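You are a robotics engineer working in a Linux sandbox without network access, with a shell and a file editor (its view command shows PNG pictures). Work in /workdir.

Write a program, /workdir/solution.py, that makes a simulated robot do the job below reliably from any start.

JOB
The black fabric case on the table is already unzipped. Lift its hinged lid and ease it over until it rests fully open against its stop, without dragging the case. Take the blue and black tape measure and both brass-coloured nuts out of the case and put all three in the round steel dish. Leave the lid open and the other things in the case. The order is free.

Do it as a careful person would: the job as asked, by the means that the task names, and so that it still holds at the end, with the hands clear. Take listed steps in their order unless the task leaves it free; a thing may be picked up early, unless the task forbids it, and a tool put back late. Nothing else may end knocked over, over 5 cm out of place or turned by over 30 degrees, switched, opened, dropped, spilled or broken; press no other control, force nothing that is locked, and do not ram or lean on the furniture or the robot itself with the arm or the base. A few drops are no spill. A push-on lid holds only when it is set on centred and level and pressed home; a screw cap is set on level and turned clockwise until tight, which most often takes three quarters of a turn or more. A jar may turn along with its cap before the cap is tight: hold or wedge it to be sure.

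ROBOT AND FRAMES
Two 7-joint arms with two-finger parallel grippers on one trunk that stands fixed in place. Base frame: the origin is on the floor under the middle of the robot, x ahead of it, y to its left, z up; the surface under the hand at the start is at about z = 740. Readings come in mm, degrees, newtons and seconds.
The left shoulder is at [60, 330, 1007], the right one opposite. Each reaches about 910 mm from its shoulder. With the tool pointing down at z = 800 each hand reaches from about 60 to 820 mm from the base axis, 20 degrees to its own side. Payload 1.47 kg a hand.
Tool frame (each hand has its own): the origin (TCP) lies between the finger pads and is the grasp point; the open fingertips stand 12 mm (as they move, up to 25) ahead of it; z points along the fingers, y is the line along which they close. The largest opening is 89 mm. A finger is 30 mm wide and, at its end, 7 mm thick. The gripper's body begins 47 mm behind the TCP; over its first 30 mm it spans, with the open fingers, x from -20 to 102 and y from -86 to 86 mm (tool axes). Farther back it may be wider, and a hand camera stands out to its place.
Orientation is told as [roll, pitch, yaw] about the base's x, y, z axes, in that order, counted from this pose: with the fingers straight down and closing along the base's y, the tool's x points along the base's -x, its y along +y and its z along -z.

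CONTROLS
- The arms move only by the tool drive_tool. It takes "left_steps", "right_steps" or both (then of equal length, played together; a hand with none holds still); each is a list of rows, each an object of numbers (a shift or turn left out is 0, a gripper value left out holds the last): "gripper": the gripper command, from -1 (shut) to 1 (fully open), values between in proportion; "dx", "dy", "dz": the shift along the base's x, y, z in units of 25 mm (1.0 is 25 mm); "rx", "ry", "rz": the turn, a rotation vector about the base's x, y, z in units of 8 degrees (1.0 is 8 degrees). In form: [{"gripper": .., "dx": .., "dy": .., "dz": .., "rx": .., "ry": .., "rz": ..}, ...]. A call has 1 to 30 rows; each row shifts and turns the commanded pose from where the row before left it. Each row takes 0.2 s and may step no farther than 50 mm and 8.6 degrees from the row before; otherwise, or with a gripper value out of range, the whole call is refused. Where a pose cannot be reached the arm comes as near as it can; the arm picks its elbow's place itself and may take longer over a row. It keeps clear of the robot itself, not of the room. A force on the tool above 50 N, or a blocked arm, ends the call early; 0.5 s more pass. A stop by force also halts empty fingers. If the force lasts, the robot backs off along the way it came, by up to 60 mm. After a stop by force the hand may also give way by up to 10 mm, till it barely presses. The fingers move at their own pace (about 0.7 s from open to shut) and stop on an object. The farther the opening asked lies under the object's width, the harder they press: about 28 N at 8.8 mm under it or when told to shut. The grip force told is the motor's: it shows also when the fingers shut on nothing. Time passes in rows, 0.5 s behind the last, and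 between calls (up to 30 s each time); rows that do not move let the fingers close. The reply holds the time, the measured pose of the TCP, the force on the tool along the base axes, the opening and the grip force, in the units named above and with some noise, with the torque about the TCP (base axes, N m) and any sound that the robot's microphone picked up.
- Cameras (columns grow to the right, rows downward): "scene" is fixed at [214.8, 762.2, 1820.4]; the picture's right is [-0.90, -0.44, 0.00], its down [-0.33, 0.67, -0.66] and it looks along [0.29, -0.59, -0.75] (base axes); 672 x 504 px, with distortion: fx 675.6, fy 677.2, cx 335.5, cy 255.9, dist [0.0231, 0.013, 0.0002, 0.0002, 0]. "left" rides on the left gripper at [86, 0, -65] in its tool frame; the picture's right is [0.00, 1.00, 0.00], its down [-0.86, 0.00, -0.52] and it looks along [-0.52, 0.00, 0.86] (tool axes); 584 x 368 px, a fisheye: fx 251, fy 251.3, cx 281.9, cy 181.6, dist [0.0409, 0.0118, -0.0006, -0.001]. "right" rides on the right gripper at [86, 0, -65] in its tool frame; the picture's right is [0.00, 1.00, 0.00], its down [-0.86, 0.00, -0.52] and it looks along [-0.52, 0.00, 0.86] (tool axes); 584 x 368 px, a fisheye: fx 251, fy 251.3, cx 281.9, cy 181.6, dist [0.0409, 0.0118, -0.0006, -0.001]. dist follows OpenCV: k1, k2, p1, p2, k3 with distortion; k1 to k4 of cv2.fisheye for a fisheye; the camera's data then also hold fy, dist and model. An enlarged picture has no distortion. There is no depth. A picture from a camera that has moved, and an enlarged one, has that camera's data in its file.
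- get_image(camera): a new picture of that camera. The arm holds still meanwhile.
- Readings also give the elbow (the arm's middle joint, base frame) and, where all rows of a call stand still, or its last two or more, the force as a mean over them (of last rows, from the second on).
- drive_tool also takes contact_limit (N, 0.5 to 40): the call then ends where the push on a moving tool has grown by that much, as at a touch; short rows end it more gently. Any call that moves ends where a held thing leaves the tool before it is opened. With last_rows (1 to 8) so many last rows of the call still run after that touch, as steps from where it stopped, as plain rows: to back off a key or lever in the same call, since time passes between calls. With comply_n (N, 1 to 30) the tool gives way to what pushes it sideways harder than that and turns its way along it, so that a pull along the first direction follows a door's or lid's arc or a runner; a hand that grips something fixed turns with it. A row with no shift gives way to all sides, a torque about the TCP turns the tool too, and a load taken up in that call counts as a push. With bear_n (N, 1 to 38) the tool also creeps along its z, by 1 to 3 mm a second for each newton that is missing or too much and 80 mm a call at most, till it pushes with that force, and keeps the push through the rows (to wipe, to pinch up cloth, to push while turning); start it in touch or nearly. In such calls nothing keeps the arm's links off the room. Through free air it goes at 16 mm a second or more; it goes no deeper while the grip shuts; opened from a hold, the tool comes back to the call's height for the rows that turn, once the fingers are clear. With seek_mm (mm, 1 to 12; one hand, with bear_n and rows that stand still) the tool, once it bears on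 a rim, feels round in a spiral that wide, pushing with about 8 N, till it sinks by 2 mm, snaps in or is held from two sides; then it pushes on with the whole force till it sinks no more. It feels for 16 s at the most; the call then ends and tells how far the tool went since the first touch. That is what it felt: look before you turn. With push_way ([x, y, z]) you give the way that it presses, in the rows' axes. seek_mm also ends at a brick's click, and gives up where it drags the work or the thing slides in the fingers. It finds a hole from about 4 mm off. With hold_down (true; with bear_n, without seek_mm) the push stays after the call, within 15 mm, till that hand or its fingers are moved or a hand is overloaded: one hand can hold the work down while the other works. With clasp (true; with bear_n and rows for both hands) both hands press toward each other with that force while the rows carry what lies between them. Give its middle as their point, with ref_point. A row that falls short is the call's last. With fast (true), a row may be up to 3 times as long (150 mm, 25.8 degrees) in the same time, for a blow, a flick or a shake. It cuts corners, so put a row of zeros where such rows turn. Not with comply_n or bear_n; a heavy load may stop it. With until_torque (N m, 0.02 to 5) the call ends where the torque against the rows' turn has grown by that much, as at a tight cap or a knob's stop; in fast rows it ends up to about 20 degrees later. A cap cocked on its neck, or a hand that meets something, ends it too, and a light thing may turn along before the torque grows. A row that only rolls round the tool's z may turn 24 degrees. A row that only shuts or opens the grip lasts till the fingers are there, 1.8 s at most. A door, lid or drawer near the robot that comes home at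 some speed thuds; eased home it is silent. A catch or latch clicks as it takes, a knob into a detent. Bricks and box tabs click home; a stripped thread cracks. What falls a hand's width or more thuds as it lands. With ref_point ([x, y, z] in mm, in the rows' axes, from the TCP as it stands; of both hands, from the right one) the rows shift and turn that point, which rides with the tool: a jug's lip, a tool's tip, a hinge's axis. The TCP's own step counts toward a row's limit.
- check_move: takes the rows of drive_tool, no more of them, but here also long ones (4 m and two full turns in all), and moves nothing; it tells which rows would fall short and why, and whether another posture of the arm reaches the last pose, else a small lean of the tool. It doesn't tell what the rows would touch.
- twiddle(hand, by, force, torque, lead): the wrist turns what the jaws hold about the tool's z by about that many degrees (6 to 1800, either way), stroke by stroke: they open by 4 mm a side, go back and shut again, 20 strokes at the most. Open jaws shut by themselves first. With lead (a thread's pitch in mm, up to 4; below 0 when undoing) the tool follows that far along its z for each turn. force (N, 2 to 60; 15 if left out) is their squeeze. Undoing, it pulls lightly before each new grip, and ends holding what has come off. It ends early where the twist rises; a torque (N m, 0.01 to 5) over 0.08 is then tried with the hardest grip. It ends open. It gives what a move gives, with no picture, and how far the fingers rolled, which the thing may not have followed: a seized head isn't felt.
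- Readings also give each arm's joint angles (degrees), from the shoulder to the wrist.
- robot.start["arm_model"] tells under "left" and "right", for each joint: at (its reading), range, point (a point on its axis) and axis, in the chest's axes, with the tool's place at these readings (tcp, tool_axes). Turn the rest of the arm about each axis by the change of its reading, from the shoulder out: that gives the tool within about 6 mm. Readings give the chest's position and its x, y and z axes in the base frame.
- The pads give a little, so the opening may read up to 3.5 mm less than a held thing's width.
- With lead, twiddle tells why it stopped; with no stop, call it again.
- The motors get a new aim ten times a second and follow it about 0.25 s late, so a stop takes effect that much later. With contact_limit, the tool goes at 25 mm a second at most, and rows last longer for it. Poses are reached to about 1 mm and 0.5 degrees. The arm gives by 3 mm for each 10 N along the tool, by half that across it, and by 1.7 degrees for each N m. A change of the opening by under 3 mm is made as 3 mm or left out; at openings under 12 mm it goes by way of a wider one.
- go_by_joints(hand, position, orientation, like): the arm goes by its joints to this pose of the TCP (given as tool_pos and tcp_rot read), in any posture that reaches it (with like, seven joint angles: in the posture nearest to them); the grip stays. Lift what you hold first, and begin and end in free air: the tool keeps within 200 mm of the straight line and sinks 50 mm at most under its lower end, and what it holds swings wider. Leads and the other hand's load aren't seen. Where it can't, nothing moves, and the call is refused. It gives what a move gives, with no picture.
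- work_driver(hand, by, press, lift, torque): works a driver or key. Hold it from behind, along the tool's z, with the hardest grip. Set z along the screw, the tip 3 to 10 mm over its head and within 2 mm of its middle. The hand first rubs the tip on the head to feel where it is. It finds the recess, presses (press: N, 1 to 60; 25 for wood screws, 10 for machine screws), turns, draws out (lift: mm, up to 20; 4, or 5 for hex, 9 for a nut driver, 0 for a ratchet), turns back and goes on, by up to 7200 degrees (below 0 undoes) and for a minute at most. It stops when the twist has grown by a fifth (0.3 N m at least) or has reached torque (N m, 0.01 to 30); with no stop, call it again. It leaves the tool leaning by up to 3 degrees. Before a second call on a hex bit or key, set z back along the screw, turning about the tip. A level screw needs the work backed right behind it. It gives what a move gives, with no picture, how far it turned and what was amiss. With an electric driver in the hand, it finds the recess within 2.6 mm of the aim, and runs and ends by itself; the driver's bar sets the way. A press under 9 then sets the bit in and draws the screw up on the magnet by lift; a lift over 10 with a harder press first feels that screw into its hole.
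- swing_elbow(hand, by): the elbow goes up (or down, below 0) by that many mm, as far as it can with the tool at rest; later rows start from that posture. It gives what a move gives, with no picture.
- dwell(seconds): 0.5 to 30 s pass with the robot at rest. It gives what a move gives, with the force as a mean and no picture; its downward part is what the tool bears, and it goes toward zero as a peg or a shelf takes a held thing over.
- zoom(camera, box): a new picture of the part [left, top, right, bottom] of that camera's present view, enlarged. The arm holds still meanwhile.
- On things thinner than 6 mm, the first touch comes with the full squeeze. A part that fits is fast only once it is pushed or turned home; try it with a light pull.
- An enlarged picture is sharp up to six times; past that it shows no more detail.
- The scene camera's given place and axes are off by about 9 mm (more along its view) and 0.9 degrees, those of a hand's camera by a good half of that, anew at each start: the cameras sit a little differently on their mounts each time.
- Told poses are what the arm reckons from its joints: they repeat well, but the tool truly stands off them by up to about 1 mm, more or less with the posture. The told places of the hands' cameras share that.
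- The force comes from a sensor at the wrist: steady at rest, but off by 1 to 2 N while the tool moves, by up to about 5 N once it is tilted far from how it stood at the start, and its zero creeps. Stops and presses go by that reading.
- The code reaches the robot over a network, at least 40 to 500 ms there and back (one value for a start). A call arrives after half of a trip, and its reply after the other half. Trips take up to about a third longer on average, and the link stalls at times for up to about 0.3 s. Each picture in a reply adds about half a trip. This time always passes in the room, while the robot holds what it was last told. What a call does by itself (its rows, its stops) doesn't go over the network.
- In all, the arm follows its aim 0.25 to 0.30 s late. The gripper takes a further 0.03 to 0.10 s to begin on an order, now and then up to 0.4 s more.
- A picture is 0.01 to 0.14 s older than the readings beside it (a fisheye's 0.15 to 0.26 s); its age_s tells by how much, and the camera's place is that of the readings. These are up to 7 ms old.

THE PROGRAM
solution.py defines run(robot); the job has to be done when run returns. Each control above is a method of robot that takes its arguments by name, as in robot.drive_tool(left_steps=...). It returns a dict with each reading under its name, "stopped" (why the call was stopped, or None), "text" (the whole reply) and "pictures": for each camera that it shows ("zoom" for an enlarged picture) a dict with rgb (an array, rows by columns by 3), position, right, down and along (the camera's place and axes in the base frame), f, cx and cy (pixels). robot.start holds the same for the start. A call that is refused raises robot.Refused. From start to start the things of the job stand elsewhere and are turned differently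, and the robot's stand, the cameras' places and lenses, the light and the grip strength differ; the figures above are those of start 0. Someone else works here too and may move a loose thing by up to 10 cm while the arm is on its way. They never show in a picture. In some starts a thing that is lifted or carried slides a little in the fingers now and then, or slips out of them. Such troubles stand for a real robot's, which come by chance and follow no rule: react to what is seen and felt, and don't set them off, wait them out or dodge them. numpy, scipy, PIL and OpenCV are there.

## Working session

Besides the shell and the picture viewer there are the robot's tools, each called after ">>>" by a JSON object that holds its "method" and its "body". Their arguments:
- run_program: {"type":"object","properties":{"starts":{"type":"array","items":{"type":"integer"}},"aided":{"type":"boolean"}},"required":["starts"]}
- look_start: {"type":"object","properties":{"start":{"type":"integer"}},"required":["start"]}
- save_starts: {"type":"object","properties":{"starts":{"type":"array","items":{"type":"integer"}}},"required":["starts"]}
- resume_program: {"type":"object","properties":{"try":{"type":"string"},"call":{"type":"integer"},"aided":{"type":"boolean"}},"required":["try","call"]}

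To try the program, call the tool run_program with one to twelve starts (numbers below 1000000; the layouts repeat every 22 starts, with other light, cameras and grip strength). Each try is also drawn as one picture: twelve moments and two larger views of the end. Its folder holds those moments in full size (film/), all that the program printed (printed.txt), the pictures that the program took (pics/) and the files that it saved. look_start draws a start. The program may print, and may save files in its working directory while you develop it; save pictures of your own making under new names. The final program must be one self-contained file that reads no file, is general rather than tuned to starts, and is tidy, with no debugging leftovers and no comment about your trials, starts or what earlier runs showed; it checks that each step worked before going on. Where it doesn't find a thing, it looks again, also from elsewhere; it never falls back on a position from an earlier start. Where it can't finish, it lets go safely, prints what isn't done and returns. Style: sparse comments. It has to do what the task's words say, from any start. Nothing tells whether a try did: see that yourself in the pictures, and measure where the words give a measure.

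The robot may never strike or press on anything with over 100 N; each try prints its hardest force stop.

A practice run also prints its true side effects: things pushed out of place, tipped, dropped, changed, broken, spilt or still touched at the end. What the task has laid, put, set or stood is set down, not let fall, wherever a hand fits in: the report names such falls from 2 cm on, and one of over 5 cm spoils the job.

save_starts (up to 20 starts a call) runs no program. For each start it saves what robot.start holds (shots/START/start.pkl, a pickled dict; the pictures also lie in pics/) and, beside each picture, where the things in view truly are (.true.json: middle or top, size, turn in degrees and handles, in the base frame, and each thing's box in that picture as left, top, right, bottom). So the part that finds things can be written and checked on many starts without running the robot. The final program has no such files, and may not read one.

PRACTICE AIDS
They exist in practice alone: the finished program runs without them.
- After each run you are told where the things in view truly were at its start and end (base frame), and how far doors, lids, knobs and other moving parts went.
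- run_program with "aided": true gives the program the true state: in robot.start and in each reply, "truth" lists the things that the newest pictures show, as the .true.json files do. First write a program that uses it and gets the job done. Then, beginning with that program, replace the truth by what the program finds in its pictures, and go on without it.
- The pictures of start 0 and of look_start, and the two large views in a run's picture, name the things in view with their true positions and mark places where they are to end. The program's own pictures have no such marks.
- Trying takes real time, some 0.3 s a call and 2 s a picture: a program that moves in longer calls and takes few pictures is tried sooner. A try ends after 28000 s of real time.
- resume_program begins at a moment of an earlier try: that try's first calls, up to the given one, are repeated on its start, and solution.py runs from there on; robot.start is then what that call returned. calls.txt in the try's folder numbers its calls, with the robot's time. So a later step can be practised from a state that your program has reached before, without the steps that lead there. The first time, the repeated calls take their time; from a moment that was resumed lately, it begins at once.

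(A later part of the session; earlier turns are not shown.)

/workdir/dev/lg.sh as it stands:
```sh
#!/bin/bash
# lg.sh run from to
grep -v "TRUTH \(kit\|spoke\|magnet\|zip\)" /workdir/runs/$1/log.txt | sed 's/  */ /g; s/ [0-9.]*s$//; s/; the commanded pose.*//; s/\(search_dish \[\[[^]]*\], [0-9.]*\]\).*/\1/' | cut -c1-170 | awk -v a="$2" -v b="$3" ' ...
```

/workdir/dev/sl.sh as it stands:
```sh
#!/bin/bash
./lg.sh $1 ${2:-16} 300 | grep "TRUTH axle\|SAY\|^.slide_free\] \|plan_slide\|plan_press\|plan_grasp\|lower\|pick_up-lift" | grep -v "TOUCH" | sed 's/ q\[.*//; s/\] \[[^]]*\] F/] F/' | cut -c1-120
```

```bash
cd /workdir/dev; ./sl.sh 014_start3 16 | grep -n "FAULT\|TRUTH\|lift\|slipped" | sed -n '12,60p'; n=$(grep -n "plan_set_down" ../runs/014_start3/log.txt | tail -1 | cut -d: -f1); sed -n "$((n-24)),$((n+16))p" ../runs/014_start3/log.txt | sed 's/  */ /g' | cut -c1-170
```

```text
29: TRUTH axle nut [759.0, 175.0, 748.0] 26.0 180 [743.0, 754.0]
32:[pick_up-lift] t255.5 left [760.6, 174.3, 770.4] F[-0.2, -1.0, 0.2] w21.7
33:[pick_up-lift] t256.9 left [760.1, 174.3, 785.3] F[-0.6, -0.9, 0.2] w21.7
34:SAY FAULT keywall [822. 85. 740.]
35:SAY the nut slipped out of the fingers
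36: TRUTH axle nut [824.0, 85.0, 748.0] 37.0 180 [743.0, 754.0]
46: TRUTH axle nut [736.0, 52.0, 753.0] 6.0 90 [743.0, 762.0]
79: TRUTH axle nut [734.0, 50.0, 753.0] 5.0 95 [742.0, 763.0]
134:[pick_up-lift] t832.5 left [707.3, 111.2, 773.1] F[-0.3, -0.1, 0.9] w19.2
135:[pick_up-lift] t833.8 left [707.3, 110.3, 789.0] F[-0.3, -0.4, 0.7] w19.2
136:SAY FAULT disc [819. 157. 740.]
137:SAY the nut slipped out of the fingers
138: TRUTH axle nut [818.0, 153.0, 751.0] -112.0 16 [742.0, 760.0]
165:[pick_up-lift] t933.2 left [819.4, 153.5, 779.7] F[-1.2, -0.7, 4.0] w22.0
166:[pick_up-lift] t934.6 left [818.9, 154.4, 791.6] F[-0.8, -0.4, 0.9] w19.2
167: TRUTH axle nut [374.0, 204.0, 802.0] -118.0 12 [793.0, 810.0]
169: TRUTH axle nut [372.0, 205.0, 759.0] -117.0 0 [754.0, 765.0]
 lower 3.04 0.0s
[slide_free] t912.6 left [777.2, 152.9, 779.5] [-0.1, 24.1, 166.8] F[-0.9, -0.7, 1.4] w0.0 q[80.1, 24.2, 7.8]
[slide_free] t914.1 left [776.9, 152.5, 819.5] [0.0, 24.1, 166.7] F[-0.9, -0.7, 1.4] w0.0 q[80.5, 28.0, 7.2]
[find_in_case-look_at] t915.3 left [777.2, 152.3, 879.7] [0.0, 24.3, 166.8] F[-0.8, -0.5, 1.2] w0.0 q[79.4, 34.2, 6.4]
[find_in_case-look_at] t916.8 left [715.6, 154.1, 920.0] [0.0, 20.2, 165.1] F[-0.6, -0.5, 1.4] w88.7 q[91.9, 38.8, 4.9]
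 PIC 82 left find_in_case-look_at
 track_case Fit([771.9, 138.8, 11.4, 169.6] s0.77) 0.2s
 nuts_in [[nut[820.9, 153.0, 748.5], True], [nut[733.7, 47.5, 748.5], True]] 0.0s
 nuts_in [[nut[820.9, 153.0, 748.5], True], [nut[733.7, 47.5, 748.5], True]] 0.0s
 plan_grasp Grasp([820.3, 153.3, 772.6] swing[-9.0, -18.0, 0.0] head-28 o44 c18.3 0.192) 1.1s
[pick_up-approach] t921.2 left [820.8, 153.8, 848.1] [0.0, 20.0, 152.1] F[0.0, -0.9, 1.7] w44.3 q[50.7, 50.0, -14.0]
 PIC 83 left approach-aim
 nuts_in [[nut[820.5, 153.0, 748.5], True], [nut[731.9, 47.7, 748.5], True]] 0.0s
[pick_up-approach] t924.2 left [820.4, 153.0, 796.8] [0.0, 19.9, 152.1] F[-1.1, -0.6, 1.2] w44.3 q[52.2, 44.7, -14.1]
 PIC 84 left approach-aim
 nuts_in [[nut[819.4, 153.2, 748.5], True], [nut[729.4, 47.5, 748.5], True]] 0.0s
[pick_up-get_around] t927.4 left [818.3, 153.8, 775.8] [0.0, 19.9, 151.6] F[-0.7, -0.6, 1.5] w44.3 q[53.2, 42.4, -14.8]
[pick_up-get_around] t929.1 left [818.7, 153.4, 774.9] [0.0, 19.9, 151.6] F[-1.0, -0.9, 2.1] w44.3 q[52.8, 42.4, -14.8] stopped in row 5 (left hand): TOUCH
 lower 2.31 0.0s
[pick_up-get_around] t930.2 left [818.7, 153.6, 776.9] [0.0, 20.0, 151.6] F[-1.0, -0.5, 1.3] w44.3 q[53.0, 42.5, -14.8]
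 PIC 85 left pick_up-get_around
 nuts_in [[nut[818.8, 153.5, 748.5], True], [nut[728.7, 47.7, 748.5], True]] 0.0s
[pick_up-lift] t933.2 left [819.4, 153.5, 779.7] [-0.1, 20.1, 151.6] F[-1.2, -0.7, 4.0] w22.0 q[53.0, 42.5, -14.8]
[pick_up-lift] t934.6 left [818.9, 154.4, 791.6] [0.1, 19.9, 151.7] F[-0.8, -0.4, 0.9] w19.2 q[53.1, 43.9, -14.8]
 plan_set_down [[373.3, 203.5, 790.2], ..] 0.5s
 plan_carry [[502.5, 189.2, 846.7], [373.3, 203.5, 830.3]] 0.0s
[set_down-carry] t937.4 left [818.2, 154.1, 847.2] [0.1, 19.9, 151.6] F[-1.1, -0.5, 0.9] w19.2 q[52.2, 49.3, -14.6]
[set_down-carry] t941.1 left [503.2, 188.9, 846.8] [-0.2, 20.1, 123.1] F[-0.8, -0.4, 1.2] w19.2 q[140.7, 23.6, -65.8]
[set_down-carry] t943.5 left [374.1, 203.1, 830.8] [-0.2, 20.1, 122.6] F[-0.9, -0.7, 0.7] w19.2 q[162.7, 30.2, -86.5]
 PIC 86 left set_down
 TRUTH axle nut [374.0, 204.0, 802.0] -118.0 12 [793.0, 810.0]
 fit_dish Fit([377.6, 165.1] s1.00) 0.0s
[set_down] t945.7 left [370.6, 203.3, 830.4] [-0.1, 20.1, 122.7] F[-0.7, -0.5, 0.7] w19.2 q[163.3, 30.5, -86.4]
[set_down] t948.4 left [371.7, 202.6, 793.3] [-0.1, 20.1, 122.6] F[-0.7, -0.8, 1.1] w19.2 q[162.5, 18.7, -94.5]
[set_down] t950.4 left [372.1, 203.4, 790.6] [-0.1, 20.1, 122.6] F[-0.7, -0.7, 1.4] w19.2 q[162.3, 17.8, -95.5] stopped in row 6 (left hand): TOUCH
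 lower 0.40 0.0s
[set_down] t951.9 left [372.1, 203.4, 790.6] [-0.1, 20.1, 122.6] F[-0.6, -0.9, 1.3] w29.1 q[162.3, 17.8, -95.4]
[set_down] t953.8 left [371.5, 203.3, 875.9] [-0.2, 20.1, 122.6] F[-0.9, -0.7, 0.7] w29.1 q[161.7, 42.0, -79.6]
[take_stock] t954.8 left [372.8, 203.6, 880.3] [-0.2, 20.1, 122.7] F[-0.8, -0.9, 0.7] w29.1 q[161.3, 42.9, -79.2]
[take_stock] t956.7 left [326.2, 192.0, 918.2] [0.0, 19.8, 152.5] F[-0.8, -0.1, 1.2] w88.7 q[166.9, 56.7, -37.9]
 PIC 87 left take_stock
```

```bash
cd /workdir/dev; for s in 19 20; do echo == $s; ./sl.sh 014_start$s 16 | grep -v "lift\]\|w0.0$\|lower"; done | cut -c1-100
```

```text
== 19
SAY FAULT keywall [824. 87. 740.]
SAY the nut slipped out of the fingers
 TRUTH axle nut [825.0, 80.0, 748.0] -68.0 0 [743.0, 754.0]
 plan_grasp None
 plan_grasp None
 plan_slide [-39.0, 22.5, 0.0]
 plan_press Grasp([819.1, 82.2, 782.6] swing[-14.0, -42.0, 0.0] head-18 o44.0 c13.7 0.000)
 TRUTH axle nut [762.0, 146.0, 748.0] 19.0 180 [743.0, 754.0]
 plan_grasp Grasp([763.4, 144.1, 771.4] swing[-10.0, -6.0, 0.0] head-60 o44 c6.9 0.000)
SAY the nut is not where it was
 plan_grasp Grasp([762.4, 150.6, 773.4] swing[-32.0, -0.0, 0.0] head-90 o44 c14.7 0.000)
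SAY the nut is not where it was
 plan_grasp Grasp([748.4, 180.0, 771.3] swing[-8.0, -2.0, 0.0] head107 o36 c15.9 0.000)
SAY FAULT wall [759. 67. 740.]
SAY the nut slipped out of the fingers
 TRUTH axle nut [747.0, 174.0, 748.0] -73.0 0 [743.0, 754.0]
 plan_grasp Grasp([744.5, 178.8, 771.3] swing[-7.0, -4.0, 0.0] head-58 o36 c12.5 0.000)
SAY the nut is not where it was
 plan_grasp Grasp([744.0, 181.2, 770.4] swing[-2.0, -4.0, 0.0] head-28 o36 c15.9 0.009)
SAY FAULT hex [693. 135. 740.]
SAY the nut slipped out of the fingers
 TRUTH axle nut [689.0, 136.0, 748.0] -82.0 0 [743.0, 754.0]
 plan_grasp Grasp([690.8, 134.6, 768.5] swing[0.0, -0.0, 0.0] head-17 o44 c6.9 0.098)
 plan_slide [7.8, 29.0, 0.0]
 plan_press Grasp([690.8, 134.6, 778.4] swing[0.0, -0.0, 0.0] head-17 o44.0 c0.0 0.000)
 TRUTH axle nut [697.0, 160.0, 748.0] -82.0 0 [743.0, 754.0]
 TRUTH axle nut [763.0, 149.0, 748.0] 18.0 180 [743.0, 754.0]
 plan_grasp Grasp([698.5, 159.1, 768.5] swing[0.0, -0.0, 0.0] head-0 o44 c0.8 0.000)
SAY FAULT corner [641. 183. 740.]
SAY the nut slipped out of the fingers
 TRUTH axle nut [639.0, 183.0, 748.0] -70.0 0 [743.0, 754.0]
 plan_grasp None
 plan_grasp None
 plan_slide [43.5, -11.6, 0.0]
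 plan_press Grasp([645.7, 178.9, 779.4] swing[-2.0, -3.0, 0.0] head-29 o44.0 c2.0 0.000)
 TRUTH axle nut [673.0, 175.0, 748.0] -71.0 0 [743.0, 754.0]
 plan_grasp Grasp([674.5, 173.5, 768.5] swing[0.0, -0.0, 0.0] head-89 o44 c5.3 0.017)
 TRUTH axle nut [359.0, 51.0, 799.0] -89.0 0 [794.0, 805.0]
 TRUTH axle nut [358.0, 51.0, 759.0] -89.0 0 [754.0, 765.0]
 plan_grasp Grasp([765.7, 147.2, 770.5] swing[-2.0, -8.0, 0.0] head-15 o44 c3.9 0.000)
 plan_slide [-43.5, 11.6, 0.0]
 plan_press Grasp([772.9, 145.4, 781.2] swing[-3.0, -12.0, 0.0] head-15 o44.0 c3.0 0.000)
 TRUTH axle nut [721.0, 158.0, 748.0] 17.0 180 [743.0, 754.0]
 plan_grasp Grasp([720.8, 157.6, 768.5] swing[0.0, -0.0, 0.0] head-15 o44 c0.1 0.000)
 TRUTH axle nut [380.0, 5.0, 830.0] 68.0 180 [824.0, 835.0]
 TRUTH axle nut [380.0, 7.0, 759.0] 67.0 180 [754.0, 765.0]
SAY Done: the lid is open and all three things are in the dish.
== 20
SAY FAULT key [770. 38. 740.]
SAY the nut slipped out of the fingers
 TRUTH axle nut [705.0, 123.0, 748.0] -91.0 0 [743.0, 754.0]
 TRUTH axle nut [770.0, 34.0, 748.0] -81.0 0 [743.0, 754.0]
 plan_grasp Grasp([767.1, 46.0, 772.6] swing[-48.0, -6.0, 0.0] head-83 o44 c37.5 0.058)
 plan_slide [-39.0, 22.5, 0.0]
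 plan_press Grasp([773.3, 34.5, 782.4] swing[-3.0, -20.0, 0.0] head-8 o44.0 c5.7 0.000)
 TRUTH axle nut [705.0, 35.0, 748.0] 64.0 180 [743.0, 754.0]
 plan_grasp Grasp([705.2, 35.5, 769.6] swing[-4.0, -1.0, 0.0] head-70 o44 c4.8 0.002)
SAY FAULT on [774. 130. 740.]
SAY the nut slipped out of the fingers
 TRUTH axle nut [775.0, 132.0, 753.0] 51.0 180 [748.0, 759.0]
 plan_grasp Grasp([778.1, 132.7, 771.4] swing[-6.0, -10.0, 0.0] head-30 o44 c17.0 0.260)
 plan_slide [-22.5, -39.0, 0.0]
 plan_press Grasp([783.1, 131.8, 781.8] swing[-4.0, -15.0, 0.0] head-15 o44.0 c4.0 0.000)
 TRUTH axle nut [761.0, 108.0, 752.0] 51.0 158 [742.0, 762.0]
 plan_grasp Grasp([762.6, 105.5, 771.4] swing[-6.0, -10.0, 0.0] head-33 o44 c12.8 0.100)
 plan_slide [-31.8, -31.8, 0.0]
 plan_press Grasp([769.4, 103.8, 781.2] swing[-4.0, -11.0, 0.0] head-18 o44.0 c3.0 0.000)
 TRUTH axle nut [704.0, 51.0, 748.0] -105.0 0 [743.0, 754.0]
 TRUTH axle nut [753.0, 99.0, 748.0] 53.0 180 [743.0, 754.0]
 plan_grasp Grasp([754.6, 100.2, 770.5] swing[-3.0, -8.0, 0.0] head-18 o44 c12.3 0.145)
 plan_slide [-39.0, 22.5, 0.0]
 plan_press Grasp([761.7, 97.9, 781.2] swing[-4.0, -11.0, 0.0] head-18 o44.0 c3.0 0.000)
 TRUTH axle nut [714.0, 122.0, 748.0] 53.0 180 [743.0, 754.0]
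 plan_grasp Grasp([704.2, 52.4, 769.6] swing[-2.0, -4.0, 0.0] head-23 o44 c3.2 0.002)
SAY FAULT wall [751. 25. 740.]
SAY the nut slipped out of the fingers
 plan_grasp Grasp([703.1, 51.4, 769.6] swing[-2.0, -4.0, 0.0] head-23 o44 c3.9 0.006)
SAY FAULT keywall [768. 34. 740.]
SAY the nut slipped out of the fingers
 TRUTH axle nut [700.0, 56.0, 748.0] -94.0 0 [743.0, 754.0]
 plan_grasp Grasp([699.5, 57.9, 768.5] swing[0.0, -0.0, 0.0] head-23 o44 c1.3 0.003)
 TRUTH axle nut [309.0, 74.0, 799.0] -49.0 0 [794.0, 805.0]
 TRUTH axle nut [309.0, 73.0, 759.0] -49.0 0 [754.0, 765.0]
 plan_grasp Grasp([714.0, 124.4, 768.5] swing[0.0, -0.0, 0.0] head-17 o44 c2.2 0.010)
SAY the nut slipped out of the fingers
 TRUTH axle nut [716.0, 124.0, 748.0] 43.0 180 [743.0, 754.0]
 plan_grasp Grasp([716.1, 125.1, 768.5] swing[0.0, -0.0, 0.0] head-47 o44 c2.3 0.003)
 TRUTH axle nut [285.0, 107.0, 823.0] -4.0 180 [818.0, 829.0]
 TRUTH axle nut [284.0, 105.0, 759.0] -4.0 180 [754.0, 765.0]
SAY Done: the lid is open and all three things are in the dish.
```

```bash
cd /workdir/runs; grep -n "PIC\|not where" 014_start19/log.txt | sed -n '21,34p' | tr -s ' ' | tr '\n' ';'; echo; grep -B3 -A8 "TRUTH axle nut \[736" 014_start3/log.txt | grep PIC; grep -B2 "SAY the nut is not" 014_start19/log.txt | cut -c1-160; ls 014_start3 | grep "^p4[0-9]" | head -12
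```

```text
140: PIC 21 left approach-aim;143:SAY the nut is not where it was;146: PIC 22 left find_in_case-look_at;152: PIC 23 left approach-aim;155: PIC 24 left approach-aim;161: PIC 25 left pick_up-get_around;164:SAY the nut is not where it was;167: PIC 26 left find_in_case-look_at;173: PIC 27 left approach-aim;176: PIC 28 left approach-aim;182: PIC 29 left pick_up-get_around;191: PIC 30 left find_in_case-look_at;198: PIC 31 left approach-aim;201: PIC 32 left approach-aim;
  PIC 34 left find_in_case-look_at
     nuts_in []  0.0s
[pick_up] t178.9 left [763.0, 143.8, 846.4] [-0.2, 11.8, 120.1] F[-0.1, 0.1, -0.2] w43.9 q[56.9, 60.6, -52.6]
SAY the nut is not where it was
--
     nuts_in []  0.0s
[pick_up] t203.5 left [761.7, 152.5, 849.3] [0.0, 32.1, 90.3] F[-0.3, 0.0, 0.0] w44.4 q[51.0, 67.6, -92.8]
SAY the nut is not where it was
--
     nuts_in []  0.0s
[pick_up] t254.1 left [744.4, 178.0, 846.8] [0.0, 7.9, 122.1] F[0.0, 0.2, -0.2] w36.5 q[64.5, 60.4, -50.2]
SAY the nut is not where it was
p40_find_in_case-look_at.pkl
p41_approach-aim.pkl
p42_approach-aim.pkl
p43_find_in_case-look_at.pkl
p44_approach-aim.pkl
p45_approach-aim.pkl
p46_find_in_case-look_at.pkl
p47_approach-aim.pkl
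p48_approach-aim.pkl
p49_find_in_case-look_at.pkl
```

```bash
cd /workdir/dev; wc -l src/*.py; cat src/1_shapes.py src/2_camera.py
```

```text
  280 src/1_shapes.py
  212 src/2_camera.py
   88 src/2_find.py
  152 src/2_things.py
  157 src/3_hand.py
  231 src/4_plan.py
  434 src/5_job.py
 1554 total
"""Open the zip case and move the tape measure and both brass nuts into the steel dish.

Lengths are in mm, angles in degrees, places in the robot's base frame.
"""
from contextlib import contextmanager
from dataclasses import astuple, dataclass, replace
from itertools import chain, islice, product

import cv2
import numpy as np
from scipy.spatial.transform import Rotation

TABLE = 740.0
UP = np.array([0.0, 0.0, 1.0])
WORK_AREA = np.array([550.0, 0.0, TABLE])
TOOL_DOWN = np.diag([-1.0, 1.0, -1.0])
CAMERA_ON_TOOL = np.array([86.0, 0.0, -65.0])
FULL_OPENING = 89.0


class Trouble(Exception):
    """A step has not worked."""


class Slip(Trouble):
    """The held thing has left the fingers."""

    def __init__(self, kind):
        super().__init__(f"the {kind} slipped out of the fingers")
        self.kind = kind


# ---------------------------------------------------------------- geometry

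def unit(v):
    return v / np.maximum(np.linalg.norm(v, axis=-1, keepdims=True), 1e-9)


def level(angle):
    return np.array([np.cos(np.radians(angle)), np.sin(np.radians(angle)), 0.0])


def azimuth(v):
    return np.degrees(np.arctan2(v[1], v[0]))


def wrap(angle):
    return (angle + 180.0) % 360.0 - 180.0


def apart(a, b):
    """Horizontal distance."""
    return np.linalg.norm((np.asarray(a)[..., :2] - np.asarray(b)[..., :2]), axis=-1)


def at_height(p, z):
    return np.array([p[0], p[1], z], float)


def spin(rotvec):
    return cv2.Rodrigues(np.radians(np.asarray(rotvec, float)))[0]


def attitude(heading, lean=0.0, towards=0.0):
    """Tool axes with the camera on the side `heading` and the fingers leaning `towards` an azimuth."""
    return spin(lean * level(towards - 90)) @ spin((heading - 180) * UP) @ TOOL_DOWN


def swing_and_heading(axes):
    pivot = np.cross(-UP, axes[:, 2])
    swing = unit(pivot) * np.degrees(np.arctan2(np.linalg.norm(pivot), -axes[2, 2]))
    return swing, azimuth(spin(-swing) @ axes[:, 0])


def circle(radius, count):
    a = np.linspace(0, 2 * np.pi, count, endpoint=False)
    return radius * np.c_[np.cos(a), np.sin(a), np.zeros(count)]


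def rounded_rectangle(half, radius, per_corner=5):
    quarter = np.linspace(0, 90, per_corner)
    signs = ((1, 1), (-1, 1), (-1, -1), (1, -1))
    return np.array([np.r_[np.multiply(sign, np.subtract(half, radius)), 0] + radius * level(90 * k + a)
                     for k, sign in enumerate(signs) for a in quarter])


def box_distance(points, half, radius=0.0):
    q = np.abs(points) - np.asarray(half) + np.asarray(radius)[..., None]
    return np.linalg.norm(np.maximum(q, 0), axis=-1) + np.minimum(q.max(axis=-1), 0) - radius


def extruded(across, along):
    return box_distance(np.stack([across, along], -1) + 1e3, (1e3, 1e3))


def first_of(candidates):
    return next(filter(None, candidates), None)


def lattice(*ranges):
    return np.array(list(product(*ranges)), float)


# ---------------------------------------------------------------- the things

@dataclass
class Case:
    """Tray and lid; `yaw` is the way of the hinge's axis, about which the lid opens by `angle`."""
    x: float
    y: float
    yaw: float
    angle: float

    HALF = (139.0, 88.0)
    CORNER = 31.5
    RIM, FLOOR, WALL = 27.5, 3.0, 7.0
    HINGE = np.array([0.0, -93.0, 29.0])
    LID_MIDDLE, LID_EDGE, LID_INNER, LID_OUTER = 91.5, 180.0, 1.5, 14.0
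    STOP = 170.0

    @property
    def origin(self):
        return np.array([self.x, self.y, TABLE])

    @property
    def axes(self):
        return spin(self.yaw * UP)

    @property
    def hinge(self):
        return self.origin + self.axes @ self.HINGE

    @property
    def lid_axes(self):
        """Columns: along the hinge, towards the free edge, out of the lid's outer face."""
        return self.axes @ spin([self.angle, 0, 0])

    def bodies(self):
        """Corner points of the tray and of the lid."""
        ring = rounded_rectangle(self.HALF, self.CORNER)
        tray = np.vstack([ring, ring + self.RIM * UP])
        lid = np.vstack([ring + [0, self.LID_MIDDLE, h] for h in (self.LID_INNER, self.LID_OUTER)])
        return [self.origin + tray @ self.axes.T, self.hinge + lid @ self.lid_axes.T]

    def outside(self, points):
        """Horizontal distance from the tray's outer wall, negative within it."""
        return box_distance(((points - self.origin) @ self.axes)[..., :2], self.HALF, self.CORNER)

    def distance(self, points):
        wall = extruded(np.abs(self.outside(points) + self.WALL / 2) - self.WALL / 2, points[..., 2] - TABLE - self.RIM)
        q = (points - self.hinge) @ self.lid_axes - [0, self.LID_MIDDLE, (self.LID_INNER + self.LID_OUTER) / 2]
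        lid = extruded(box_distance(q[..., :2], self.HALF, self.CORNER),
                       np.abs(q[..., 2]) - (self.LID_OUTER - self.LID_INNER) / 2)
        return np.minimum(wall, lid)

    def lid_surface(self, p):
        """Height of the open lid's inner face at p, or None beside the lid."""
        normal = self.lid_axes[:, 2]
        if normal[2] > -0.9:
            return None
        q = p + UP * (self.LID_INNER - (p - self.hinge) @ normal) / normal[2]
        inside = box_distance(((q - self.hinge) @ self.lid_axes)[:2] - [0, self.LID_MIDDLE], self.HALF, self.CORNER) < 0
        return q[2] if inside else None


@dataclass
class Dish:
    x: float
    y: float

    RIM_RADIUS, FLOOR_RADIUS, RIM, FLOOR = 74.0, 61.0, 41.5, 13.5

    @property
    def origin(self):
        return np.array([self.x, self.y, TABLE])

    def bodies(self):
        return [self.origin + np.vstack([circle(self.RIM_RADIUS, 48) + self.RIM * UP, circle(self.FLOOR_RADIUS + 1, 48)])]

    def holds(self, thing):
        return apart(thing.centre, self.origin) < self.FLOOR_RADIUS and thing.bottom < TABLE + self.FLOOR + 15

    def distance(self, points):
        z = points[..., 2] - TABLE
        wall = np.interp(z, [self.FLOOR, self.RIM], [self.FLOOR_RADIUS, self.RIM_RADIUS - 3]) + 2
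        return extruded(np.abs(apart(points, self.origin) - wall) - 2, z - self.RIM - 1)


@dataclass(eq=False)
class Thing:
    """A nut or the tape measure; `axes` are the tape's front, its top and its label's normal, or end in a nut's bore."""
    kind: str
    centre: np.ndarray
    axes: np.ndarray

    HALVES = {"tape": np.array([36.0, 33.5, 16.0]), "nut": np.array([11.5, 11.5, 5.5])}
    ROUNDING = {"tape": (32.0, 5.0), "nut": (11.5, 11.5)}

    @property
    def half(self):
        return self.HALVES[self.kind]

    @property
    def on_edge(self):
        return abs(self.axes[2, 2]) < 0.7

    @property
    def bottom(self):
        return self.points()[:, 2].min()

    def points(self):
        upper, lower = (rounded_rectangle(self.half[:2], radius, 4) for radius in self.ROUNDING[self.kind])
        ring = np.vstack([upper[:8], lower[8:]])
        return self.centre + np.vstack([ring + s * self.half[2] * UP for s in (-1, 0, 1)]) @ self.axes.T

    def distance(self, points):
        q = (points - self.centre) @ self.axes
        radius = np.where(q[..., 1] > 0, *self.ROUNDING[self.kind])
        return extruded(box_distance(q[..., :2], self.half[:2], radius), np.abs(q[..., 2]) - self.half[2])


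def floor_height(p, case, dish):
    """Height of what a thing would lie on at p."""
    if dish and apart(p, dish.origin) < Dish.RIM_RADIUS - 5:
        return TABLE + Dish.FLOOR
    if case.outside(p) < 0:
        return TABLE + Case.FLOOR
    return case.lid_surface(p) or TABLE


def clearance(points, obstacles):
    return np.min([o.distance(points).min(axis=-1) for o in obstacles], axis=0)


# ---------------------------------------------------------------- the gripper, in tool axes

def link_angle(opening):
    return np.arccos((opening / 2 - 9) / 55)


def fingertip(opening):
    """How far the fingertips stand ahead of the TCP."""
    return 55 * np.sin(link_angle(opening)) - 29.9


def finger_bodies(opening):
    """Corner points of the pad, its plate and the bar behind it, for both fingers."""
    y, z = opening / 2, fingertip(opening) - 2.0
    pad = lattice((-13.7, 13.7), (y - 0.4, y + 3), (z - 37, z))
    plate = lattice((-15.7, 15.7), (y + 0.7, y + 6.8), (z - 37, z))
    bar = lattice((-8, 8), (y + 4, y + 13.5), (z - 37, z - 9.3))
    return [part * [1, side, 1] for side in (-1, 1) for part in (pad, plate, bar)]


def knuckle(opening):
    a = link_angle(opening) - np.radians(25.5)
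    return 35 + 57 * np.cos(a), 57 * np.sin(a) - 91


def gripper_bodies(opening):
    """What the hand's own camera sees of the gripper."""
    y, z = opening / 2, fingertip(opening)
    out, back = knuckle(opening)
    links = np.vstack([lattice((-16, 16), (y, y + 25), (z - 40,)), lattice((-10, 10), (y + 6, y + 22), (z - 33,)),
                       lattice((-12, 12), (out + 8,), (back + 6,)), lattice((-16, 16), (8, out), (back - 12,))])
    return finger_bodies(opening) + [links, links * [1, -1, 1], lattice((-30, 27), (-50, 50), (-75, -47))]


def gripper_points(opening):
    y, z = opening / 2, fingertip(opening)
    links = np.linspace((y + 17, z - 45), knuckle(opening), 4)
    side = np.vstack([
        lattice((-16, -8, 0, 8, 16), (y, y + 7), z - np.array([0, 8, 16, 26, 39])),
        lattice((-8, 8), (y + 13.5,), z - np.array([8, 16, 26, 39])),
        [(x, *link) for x in (-7, 7) for link in links],
        lattice((-25, 0, 25), (8, 30, 50), (-47, -80)),
        lattice((-55,), (17,), (-80, -120)),
        lattice((-38, 0, 38), (45,), (-150, -200)),
        [(94, 13, -62), (109, 13, -85), (75, 13, -75)]])
    return np.vstack([side, side * [1, -1, 1]])
# ---------------------------------------------------------------- pictures

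WOOD = np.array([1.08, 1.0, 0.895])


class View:
    """A picture with the camera that took it; `mount` corrects the told place and axes, `tint` the colours."""

    def __init__(self, picture, mount=np.zeros(6), tint=1.0):
        told = np.c_[picture["right"], picture["down"], picture["along"]]
        self.place, self.axes = picture["position"] + told @ mount[:3], told @ spin(mount[3:])
        self.focal = np.array([picture["f"], picture.get("fy", picture["f"])])
        self.centre = np.array([picture["cx"], picture["cy"]])
        self.rgb = (picture["rgb"] / tint).astype(np.float32)
        self.grey = self.rgb.mean(axis=2)
        self.usable = np.ones(self.grey.shape, np.uint8)
        self.angles, k = np.linspace(0, 1.5, 600), np.r_[picture.get("dist", ()), np.zeros(5)]
        if picture.get("model") == "fisheye":
            self.radii = self.angles * np.polyval([*k[3::-1], 1], self.angles ** 2)
            height, width = self.grey.shape
            self.usable = cv2.circle(0 * self.usable, (width // 2, height // 2), int(0.48 * width), 1, -1)
        else:
            self.radii = np.tan(self.angles) * np.polyval([*np.abs(k[[4, 1]]), k[0], 1], np.tan(self.angles) ** 2)

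    def warmth(self):
        """High on wood, low on steel and on dark things."""
        return np.maximum(1.6 * self.rgb[..., 0] - self.rgb[..., 2], 0)

    def yellowness(self):
        r, g, b = cv2.split(cv2.GaussianBlur(self.rgb, (0, 0), 0.8))
        return (np.minimum(r, g) - b) / (np.maximum(r, g) + 12)

    def blueness(self):
        r, g, b = cv2.split(cv2.GaussianBlur(self.rgb, (0, 0), 0.6))
        return (b - np.maximum(r, 0.9 * g)) / (b + 25)

    def cast(self):
        """The colour cast, judged by the table's wood."""
        pixels = self.project(lattice(np.arange(300, 1000, 10), np.arange(-500, 501, 10), (TABLE,)))
        colours = sample(self.rgb, pixels[self.sees(pixels)])
        colours = colours[(colours.max(axis=1) < 250) & (colours[:, 1] > 0.65 * np.percentile(self.grey, 85))]
        if len(colours) < 50:
            return np.ones(3)
        return np.clip(np.median(colours / colours[:, 1:2], axis=0) / WOOD, 0.88, 1.12)

    def project(self, points):
        q = (points - self.place) @ self.axes
        radius = np.interp(np.arctan2(np.linalg.norm(q[..., :2], axis=-1), q[..., 2]), self.angles, self.radii)
        return self.centre + self.focal * unit(q[..., :2]) * radius[..., None]

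    def rays(self, pixels):
        q = (pixels - self.centre) / self.focal
        angle = np.interp(np.linalg.norm(q, axis=-1), self.radii, self.angles)[..., None]
        return np.concatenate([unit(q) * np.sin(angle), np.cos(angle)], -1) @ self.axes.T

    def at_height(self, pixels, z):
        rays = self.rays(pixels)
        return self.place + rays * ((z - self.place[2]) / np.minimum(rays[..., 2:], -1e-3))

    def sees(self, pixels):
        return sample(self.usable.astype(np.float32), pixels) > 0.99

    def hull(self, body):
        """The corners of a convex body that make its outline, in order."""
        return cv2.convexHull(self.flatten(body, body.mean(axis=0)).astype(np.float32), returnPoints=False).ravel()

    def flatten(self, points, towards):
        """A projection that keeps straight lines straight."""
        along = unit(towards - self.place)
        right = unit(np.cross(self.axes[:, 1], along))
        q = (points - self.place) @ np.c_[right, np.cross(along, right), along]
        return q[:, :2] / np.maximum(q[:, 2:], 1.0)

    def covers(self, body, points):
        corners = self.flatten(body[self.hull(body)], body.mean(axis=0))
        sides, to = np.roll(corners, -1, axis=0) - corners, self.flatten(points, body.mean(axis=0))[:, None] - corners
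        return (sides[:, 0] * to[..., 1] - sides[:, 1] * to[..., 0] > 0).all(axis=1)

    def paint(self, bodies, margin=0):
        mask = np.zeros_like(self.usable)
        for body in bodies:
            corners = body[self.hull(body)]
            border = np.linspace(corners, np.roll(corners, -1, axis=0), 6, axis=1).reshape(-1, 3)
            cv2.fillPoly(mask, [np.round(self.project(border)).astype(np.int32)], 1)
        return cv2.dilate(mask, np.ones((2 * margin + 1, 2 * margin + 1), np.uint8))

    def outline(self, bodies, spacing=4.0):
        """The bodies' joint outline as weights of their corners, with its outward normals in the picture."""
        corners = np.vstack(bodies)
        weights, normals, first = [], [], 0
        for body in bodies:
            a = first + self.hull(body)
            b = np.roll(a, -1)
            first += len(body)
            run = np.r_[0, np.cumsum(np.linalg.norm(self.project(corners[b]) - self.project(corners[a]), axis=1))]
            share, side = np.modf(np.interp(np.arange(0, run[-1], spacing), run, np.arange(len(run))))
            a, b = a[side.astype(int)], b[side.astype(int)]
            mix = np.eye(len(corners))[a] * (1 - share[:, None]) + np.eye(len(corners))[b] * share[:, None]
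            points = mix @ corners
            tangents = unit(self.project(points + 0.1 * unit(corners[b] - corners[a])) - self.project(points))
            shown = np.ones(len(points), bool)
            for other in bodies:
                if other is not body:
                    shown &= ~self.covers(other, points)
            weights.append(mix[shown])
            normals.append(tangents[shown, ::-1] * [1, -1])
        return np.vstack(weights), np.vstack(normals)


def ground_plan(middle, reach, cell):
    """A square grid of places about the middle, at its height."""
    steps = np.arange(-reach, reach + cell / 2, cell)
    return (middle + lattice(steps, steps, (0,))).reshape(len(steps), len(steps), 3)


def sample(image, pixels):
    flat = pixels.reshape(-1, 2).astype(np.float32)
    rows = np.resize(flat, (len(flat) // 1000 + 1, 1000, 2))
    values = cv2.remap(image, rows, None, cv2.INTER_LINEAR).reshape(-1, *image.shape[2:])
    return values[:len(flat)].reshape(*pixels.shape[:-1], *image.shape[2:])


def find_edges(view, image, pixels, normals, reach):
    """Offsets along the normals to where the image steps up, and how clear each step is."""
    offsets = np.arange(-reach - 2, reach + 2.1, 0.5)
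    line = pixels[:, None] + offsets[:, None] * normals[:, None]
    along = normals[:, None, ::-1] * [1, -1]
    profile = np.mean([sample(image, line + s * along) for s in (-1.5, 0, 1.5)], axis=0)
    seen = view.sees(line)
    step = (profile[:, 4:] - profile[:, :-4]) * seen[:, 4:] * seen[:, :-4]
    contrast = step / (profile[:, 4:] + profile[:, :-4] + 20)
    merit = np.sqrt(np.maximum(step * contrast, 0)) * np.exp(-0.5 * (offsets[2:-2] / (reach + 1)) ** 2)
    row, peak = np.arange(len(pixels)), np.argmax(merit[:, 2:-2], axis=1) + 2
    peak += np.argmax(step[row[:, None], peak[:, None] + [-1, 0, 1]], axis=1) - 1
    before, top, after = (step[row, peak + k] for k in (-1, 0, 1))
    fine = np.clip(0.25 * (after - before) / np.maximum(2 * top - before - after, 1e-3), -0.5, 0.5)
    return offsets[peak + 2] + fine, np.clip(contrast[row, peak] / 0.06 - 0.5, 0, 1) * seen[:, len(offsets) // 2]


@dataclass
class Fit:
    """What was found, and how many points of its outline lie on edges, are in sight, and are there in all."""
    found: object
    matched: float
    seen: int
    total: int

    @property
    def support(self):
        return self.matched / max(self.seen, 0.4 * self.total, 20)

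    @property
    def evidence(self):
        return 2 * self.matched - self.seen


def fit_outline(shape, guess, spread, views, image_of, reaches, slack=1.0):
    """Fits the bodies shape(parameters) to the pictures' edges; each picture may be off by `slack` pixels."""
    count = len(guess)
    guess = parameters = np.r_[guess, np.zeros(2 * len(views))]
    spread = np.r_[spread, np.full(2 * len(views), slack)]
    images = [image_of(view) for view in views]

    def projected(p, weights):
        corners = np.vstack(shape(p[:count]))
        return [view.project(w @ corners) + shift for view, w, shift in zip(views, weights, p[count:].reshape(-1, 2))]

    for reach in reaches:
        weights, normals = zip(*(view.outline(shape(parameters[:count])) for view in views))
        pixels = projected(parameters, weights)
        found = [find_edges(*each, reach) for each in zip(views, images, pixels, normals)]
        offsets, clear = (np.concatenate(part) for part in zip(*found))
        slopes = np.array([((np.vstack(projected(parameters + nudge, weights)) - np.vstack(pixels)) * np.vstack(normals)).sum(axis=1)
                           for nudge in np.diag(spread / 100)]).T * 100
        step = np.zeros(len(guess))
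        for scale in np.array([1.0, 0.5, 0.3, 0.3]) * max(reach, 2.5):
            trusted = slopes.T * 0.1 * clear / (1 + ((slopes @ step - offsets) / scale) ** 2)
            step = np.linalg.solve(trusted @ slopes + np.eye(len(guess)), trusted @ offsets + (guess - parameters) / spread)
        parameters = parameters + step * spread
    seen = sum(view.sees(p).sum() for view, p in zip(views, pixels))
    return Fit(parameters[:count], (clear * (np.abs(slopes @ step - offsets) < 1.5)).sum(), seen, len(clear))


class HandCamera:
    """Learns how a hand's camera sits on its mount from where it shows the open fingers."""

    def __init__(self):
        self.mount, self.casts = np.zeros(6), []
        self.brightest, self.poses = 0, []

    def view(self, picture, place, axes, opening):
        if opening > FULL_OPENING - 1 and len(self.poses) < 6:
            self.learn(picture, place, axes, opening)
        view = View(picture, self.mount, np.median(self.casts or [1.0], axis=0))
        view.usable &= 1 - view.paint([place + body @ axes.T for body in gripper_bodies(opening)], 3)
        return view

    def learn(self, picture, place, axes, opening):
        self.casts.append(View(picture).cast())
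        self.brightest = np.maximum(self.brightest, picture["rgb"])
        self.poses.append(np.array([picture["position"] - place, picture["right"], picture["down"], picture["along"]]) @ axes)
        pose = dict(zip(("position", "right", "down", "along"), np.mean(self.poses, axis=0)))
        view = View({**picture, **pose, "rgb": self.brightest})

        def fingers(mount):
            return [view.place + ((body - view.place) @ view.axes - mount[:3]) @ spin(mount[3:]) @ view.axes.T
                    for body in finger_bodies(opening)]

        fit = fit_outline(fingers, np.zeros(6), (4, 4, 7, 0.2, 0.2, 0.5), [view], lambda v: v.grey,
                          (24, 16, 10, 6, 3, 2), slack=0.01)
        if fit.support > 0.4:
            self.mount = fit.found
```

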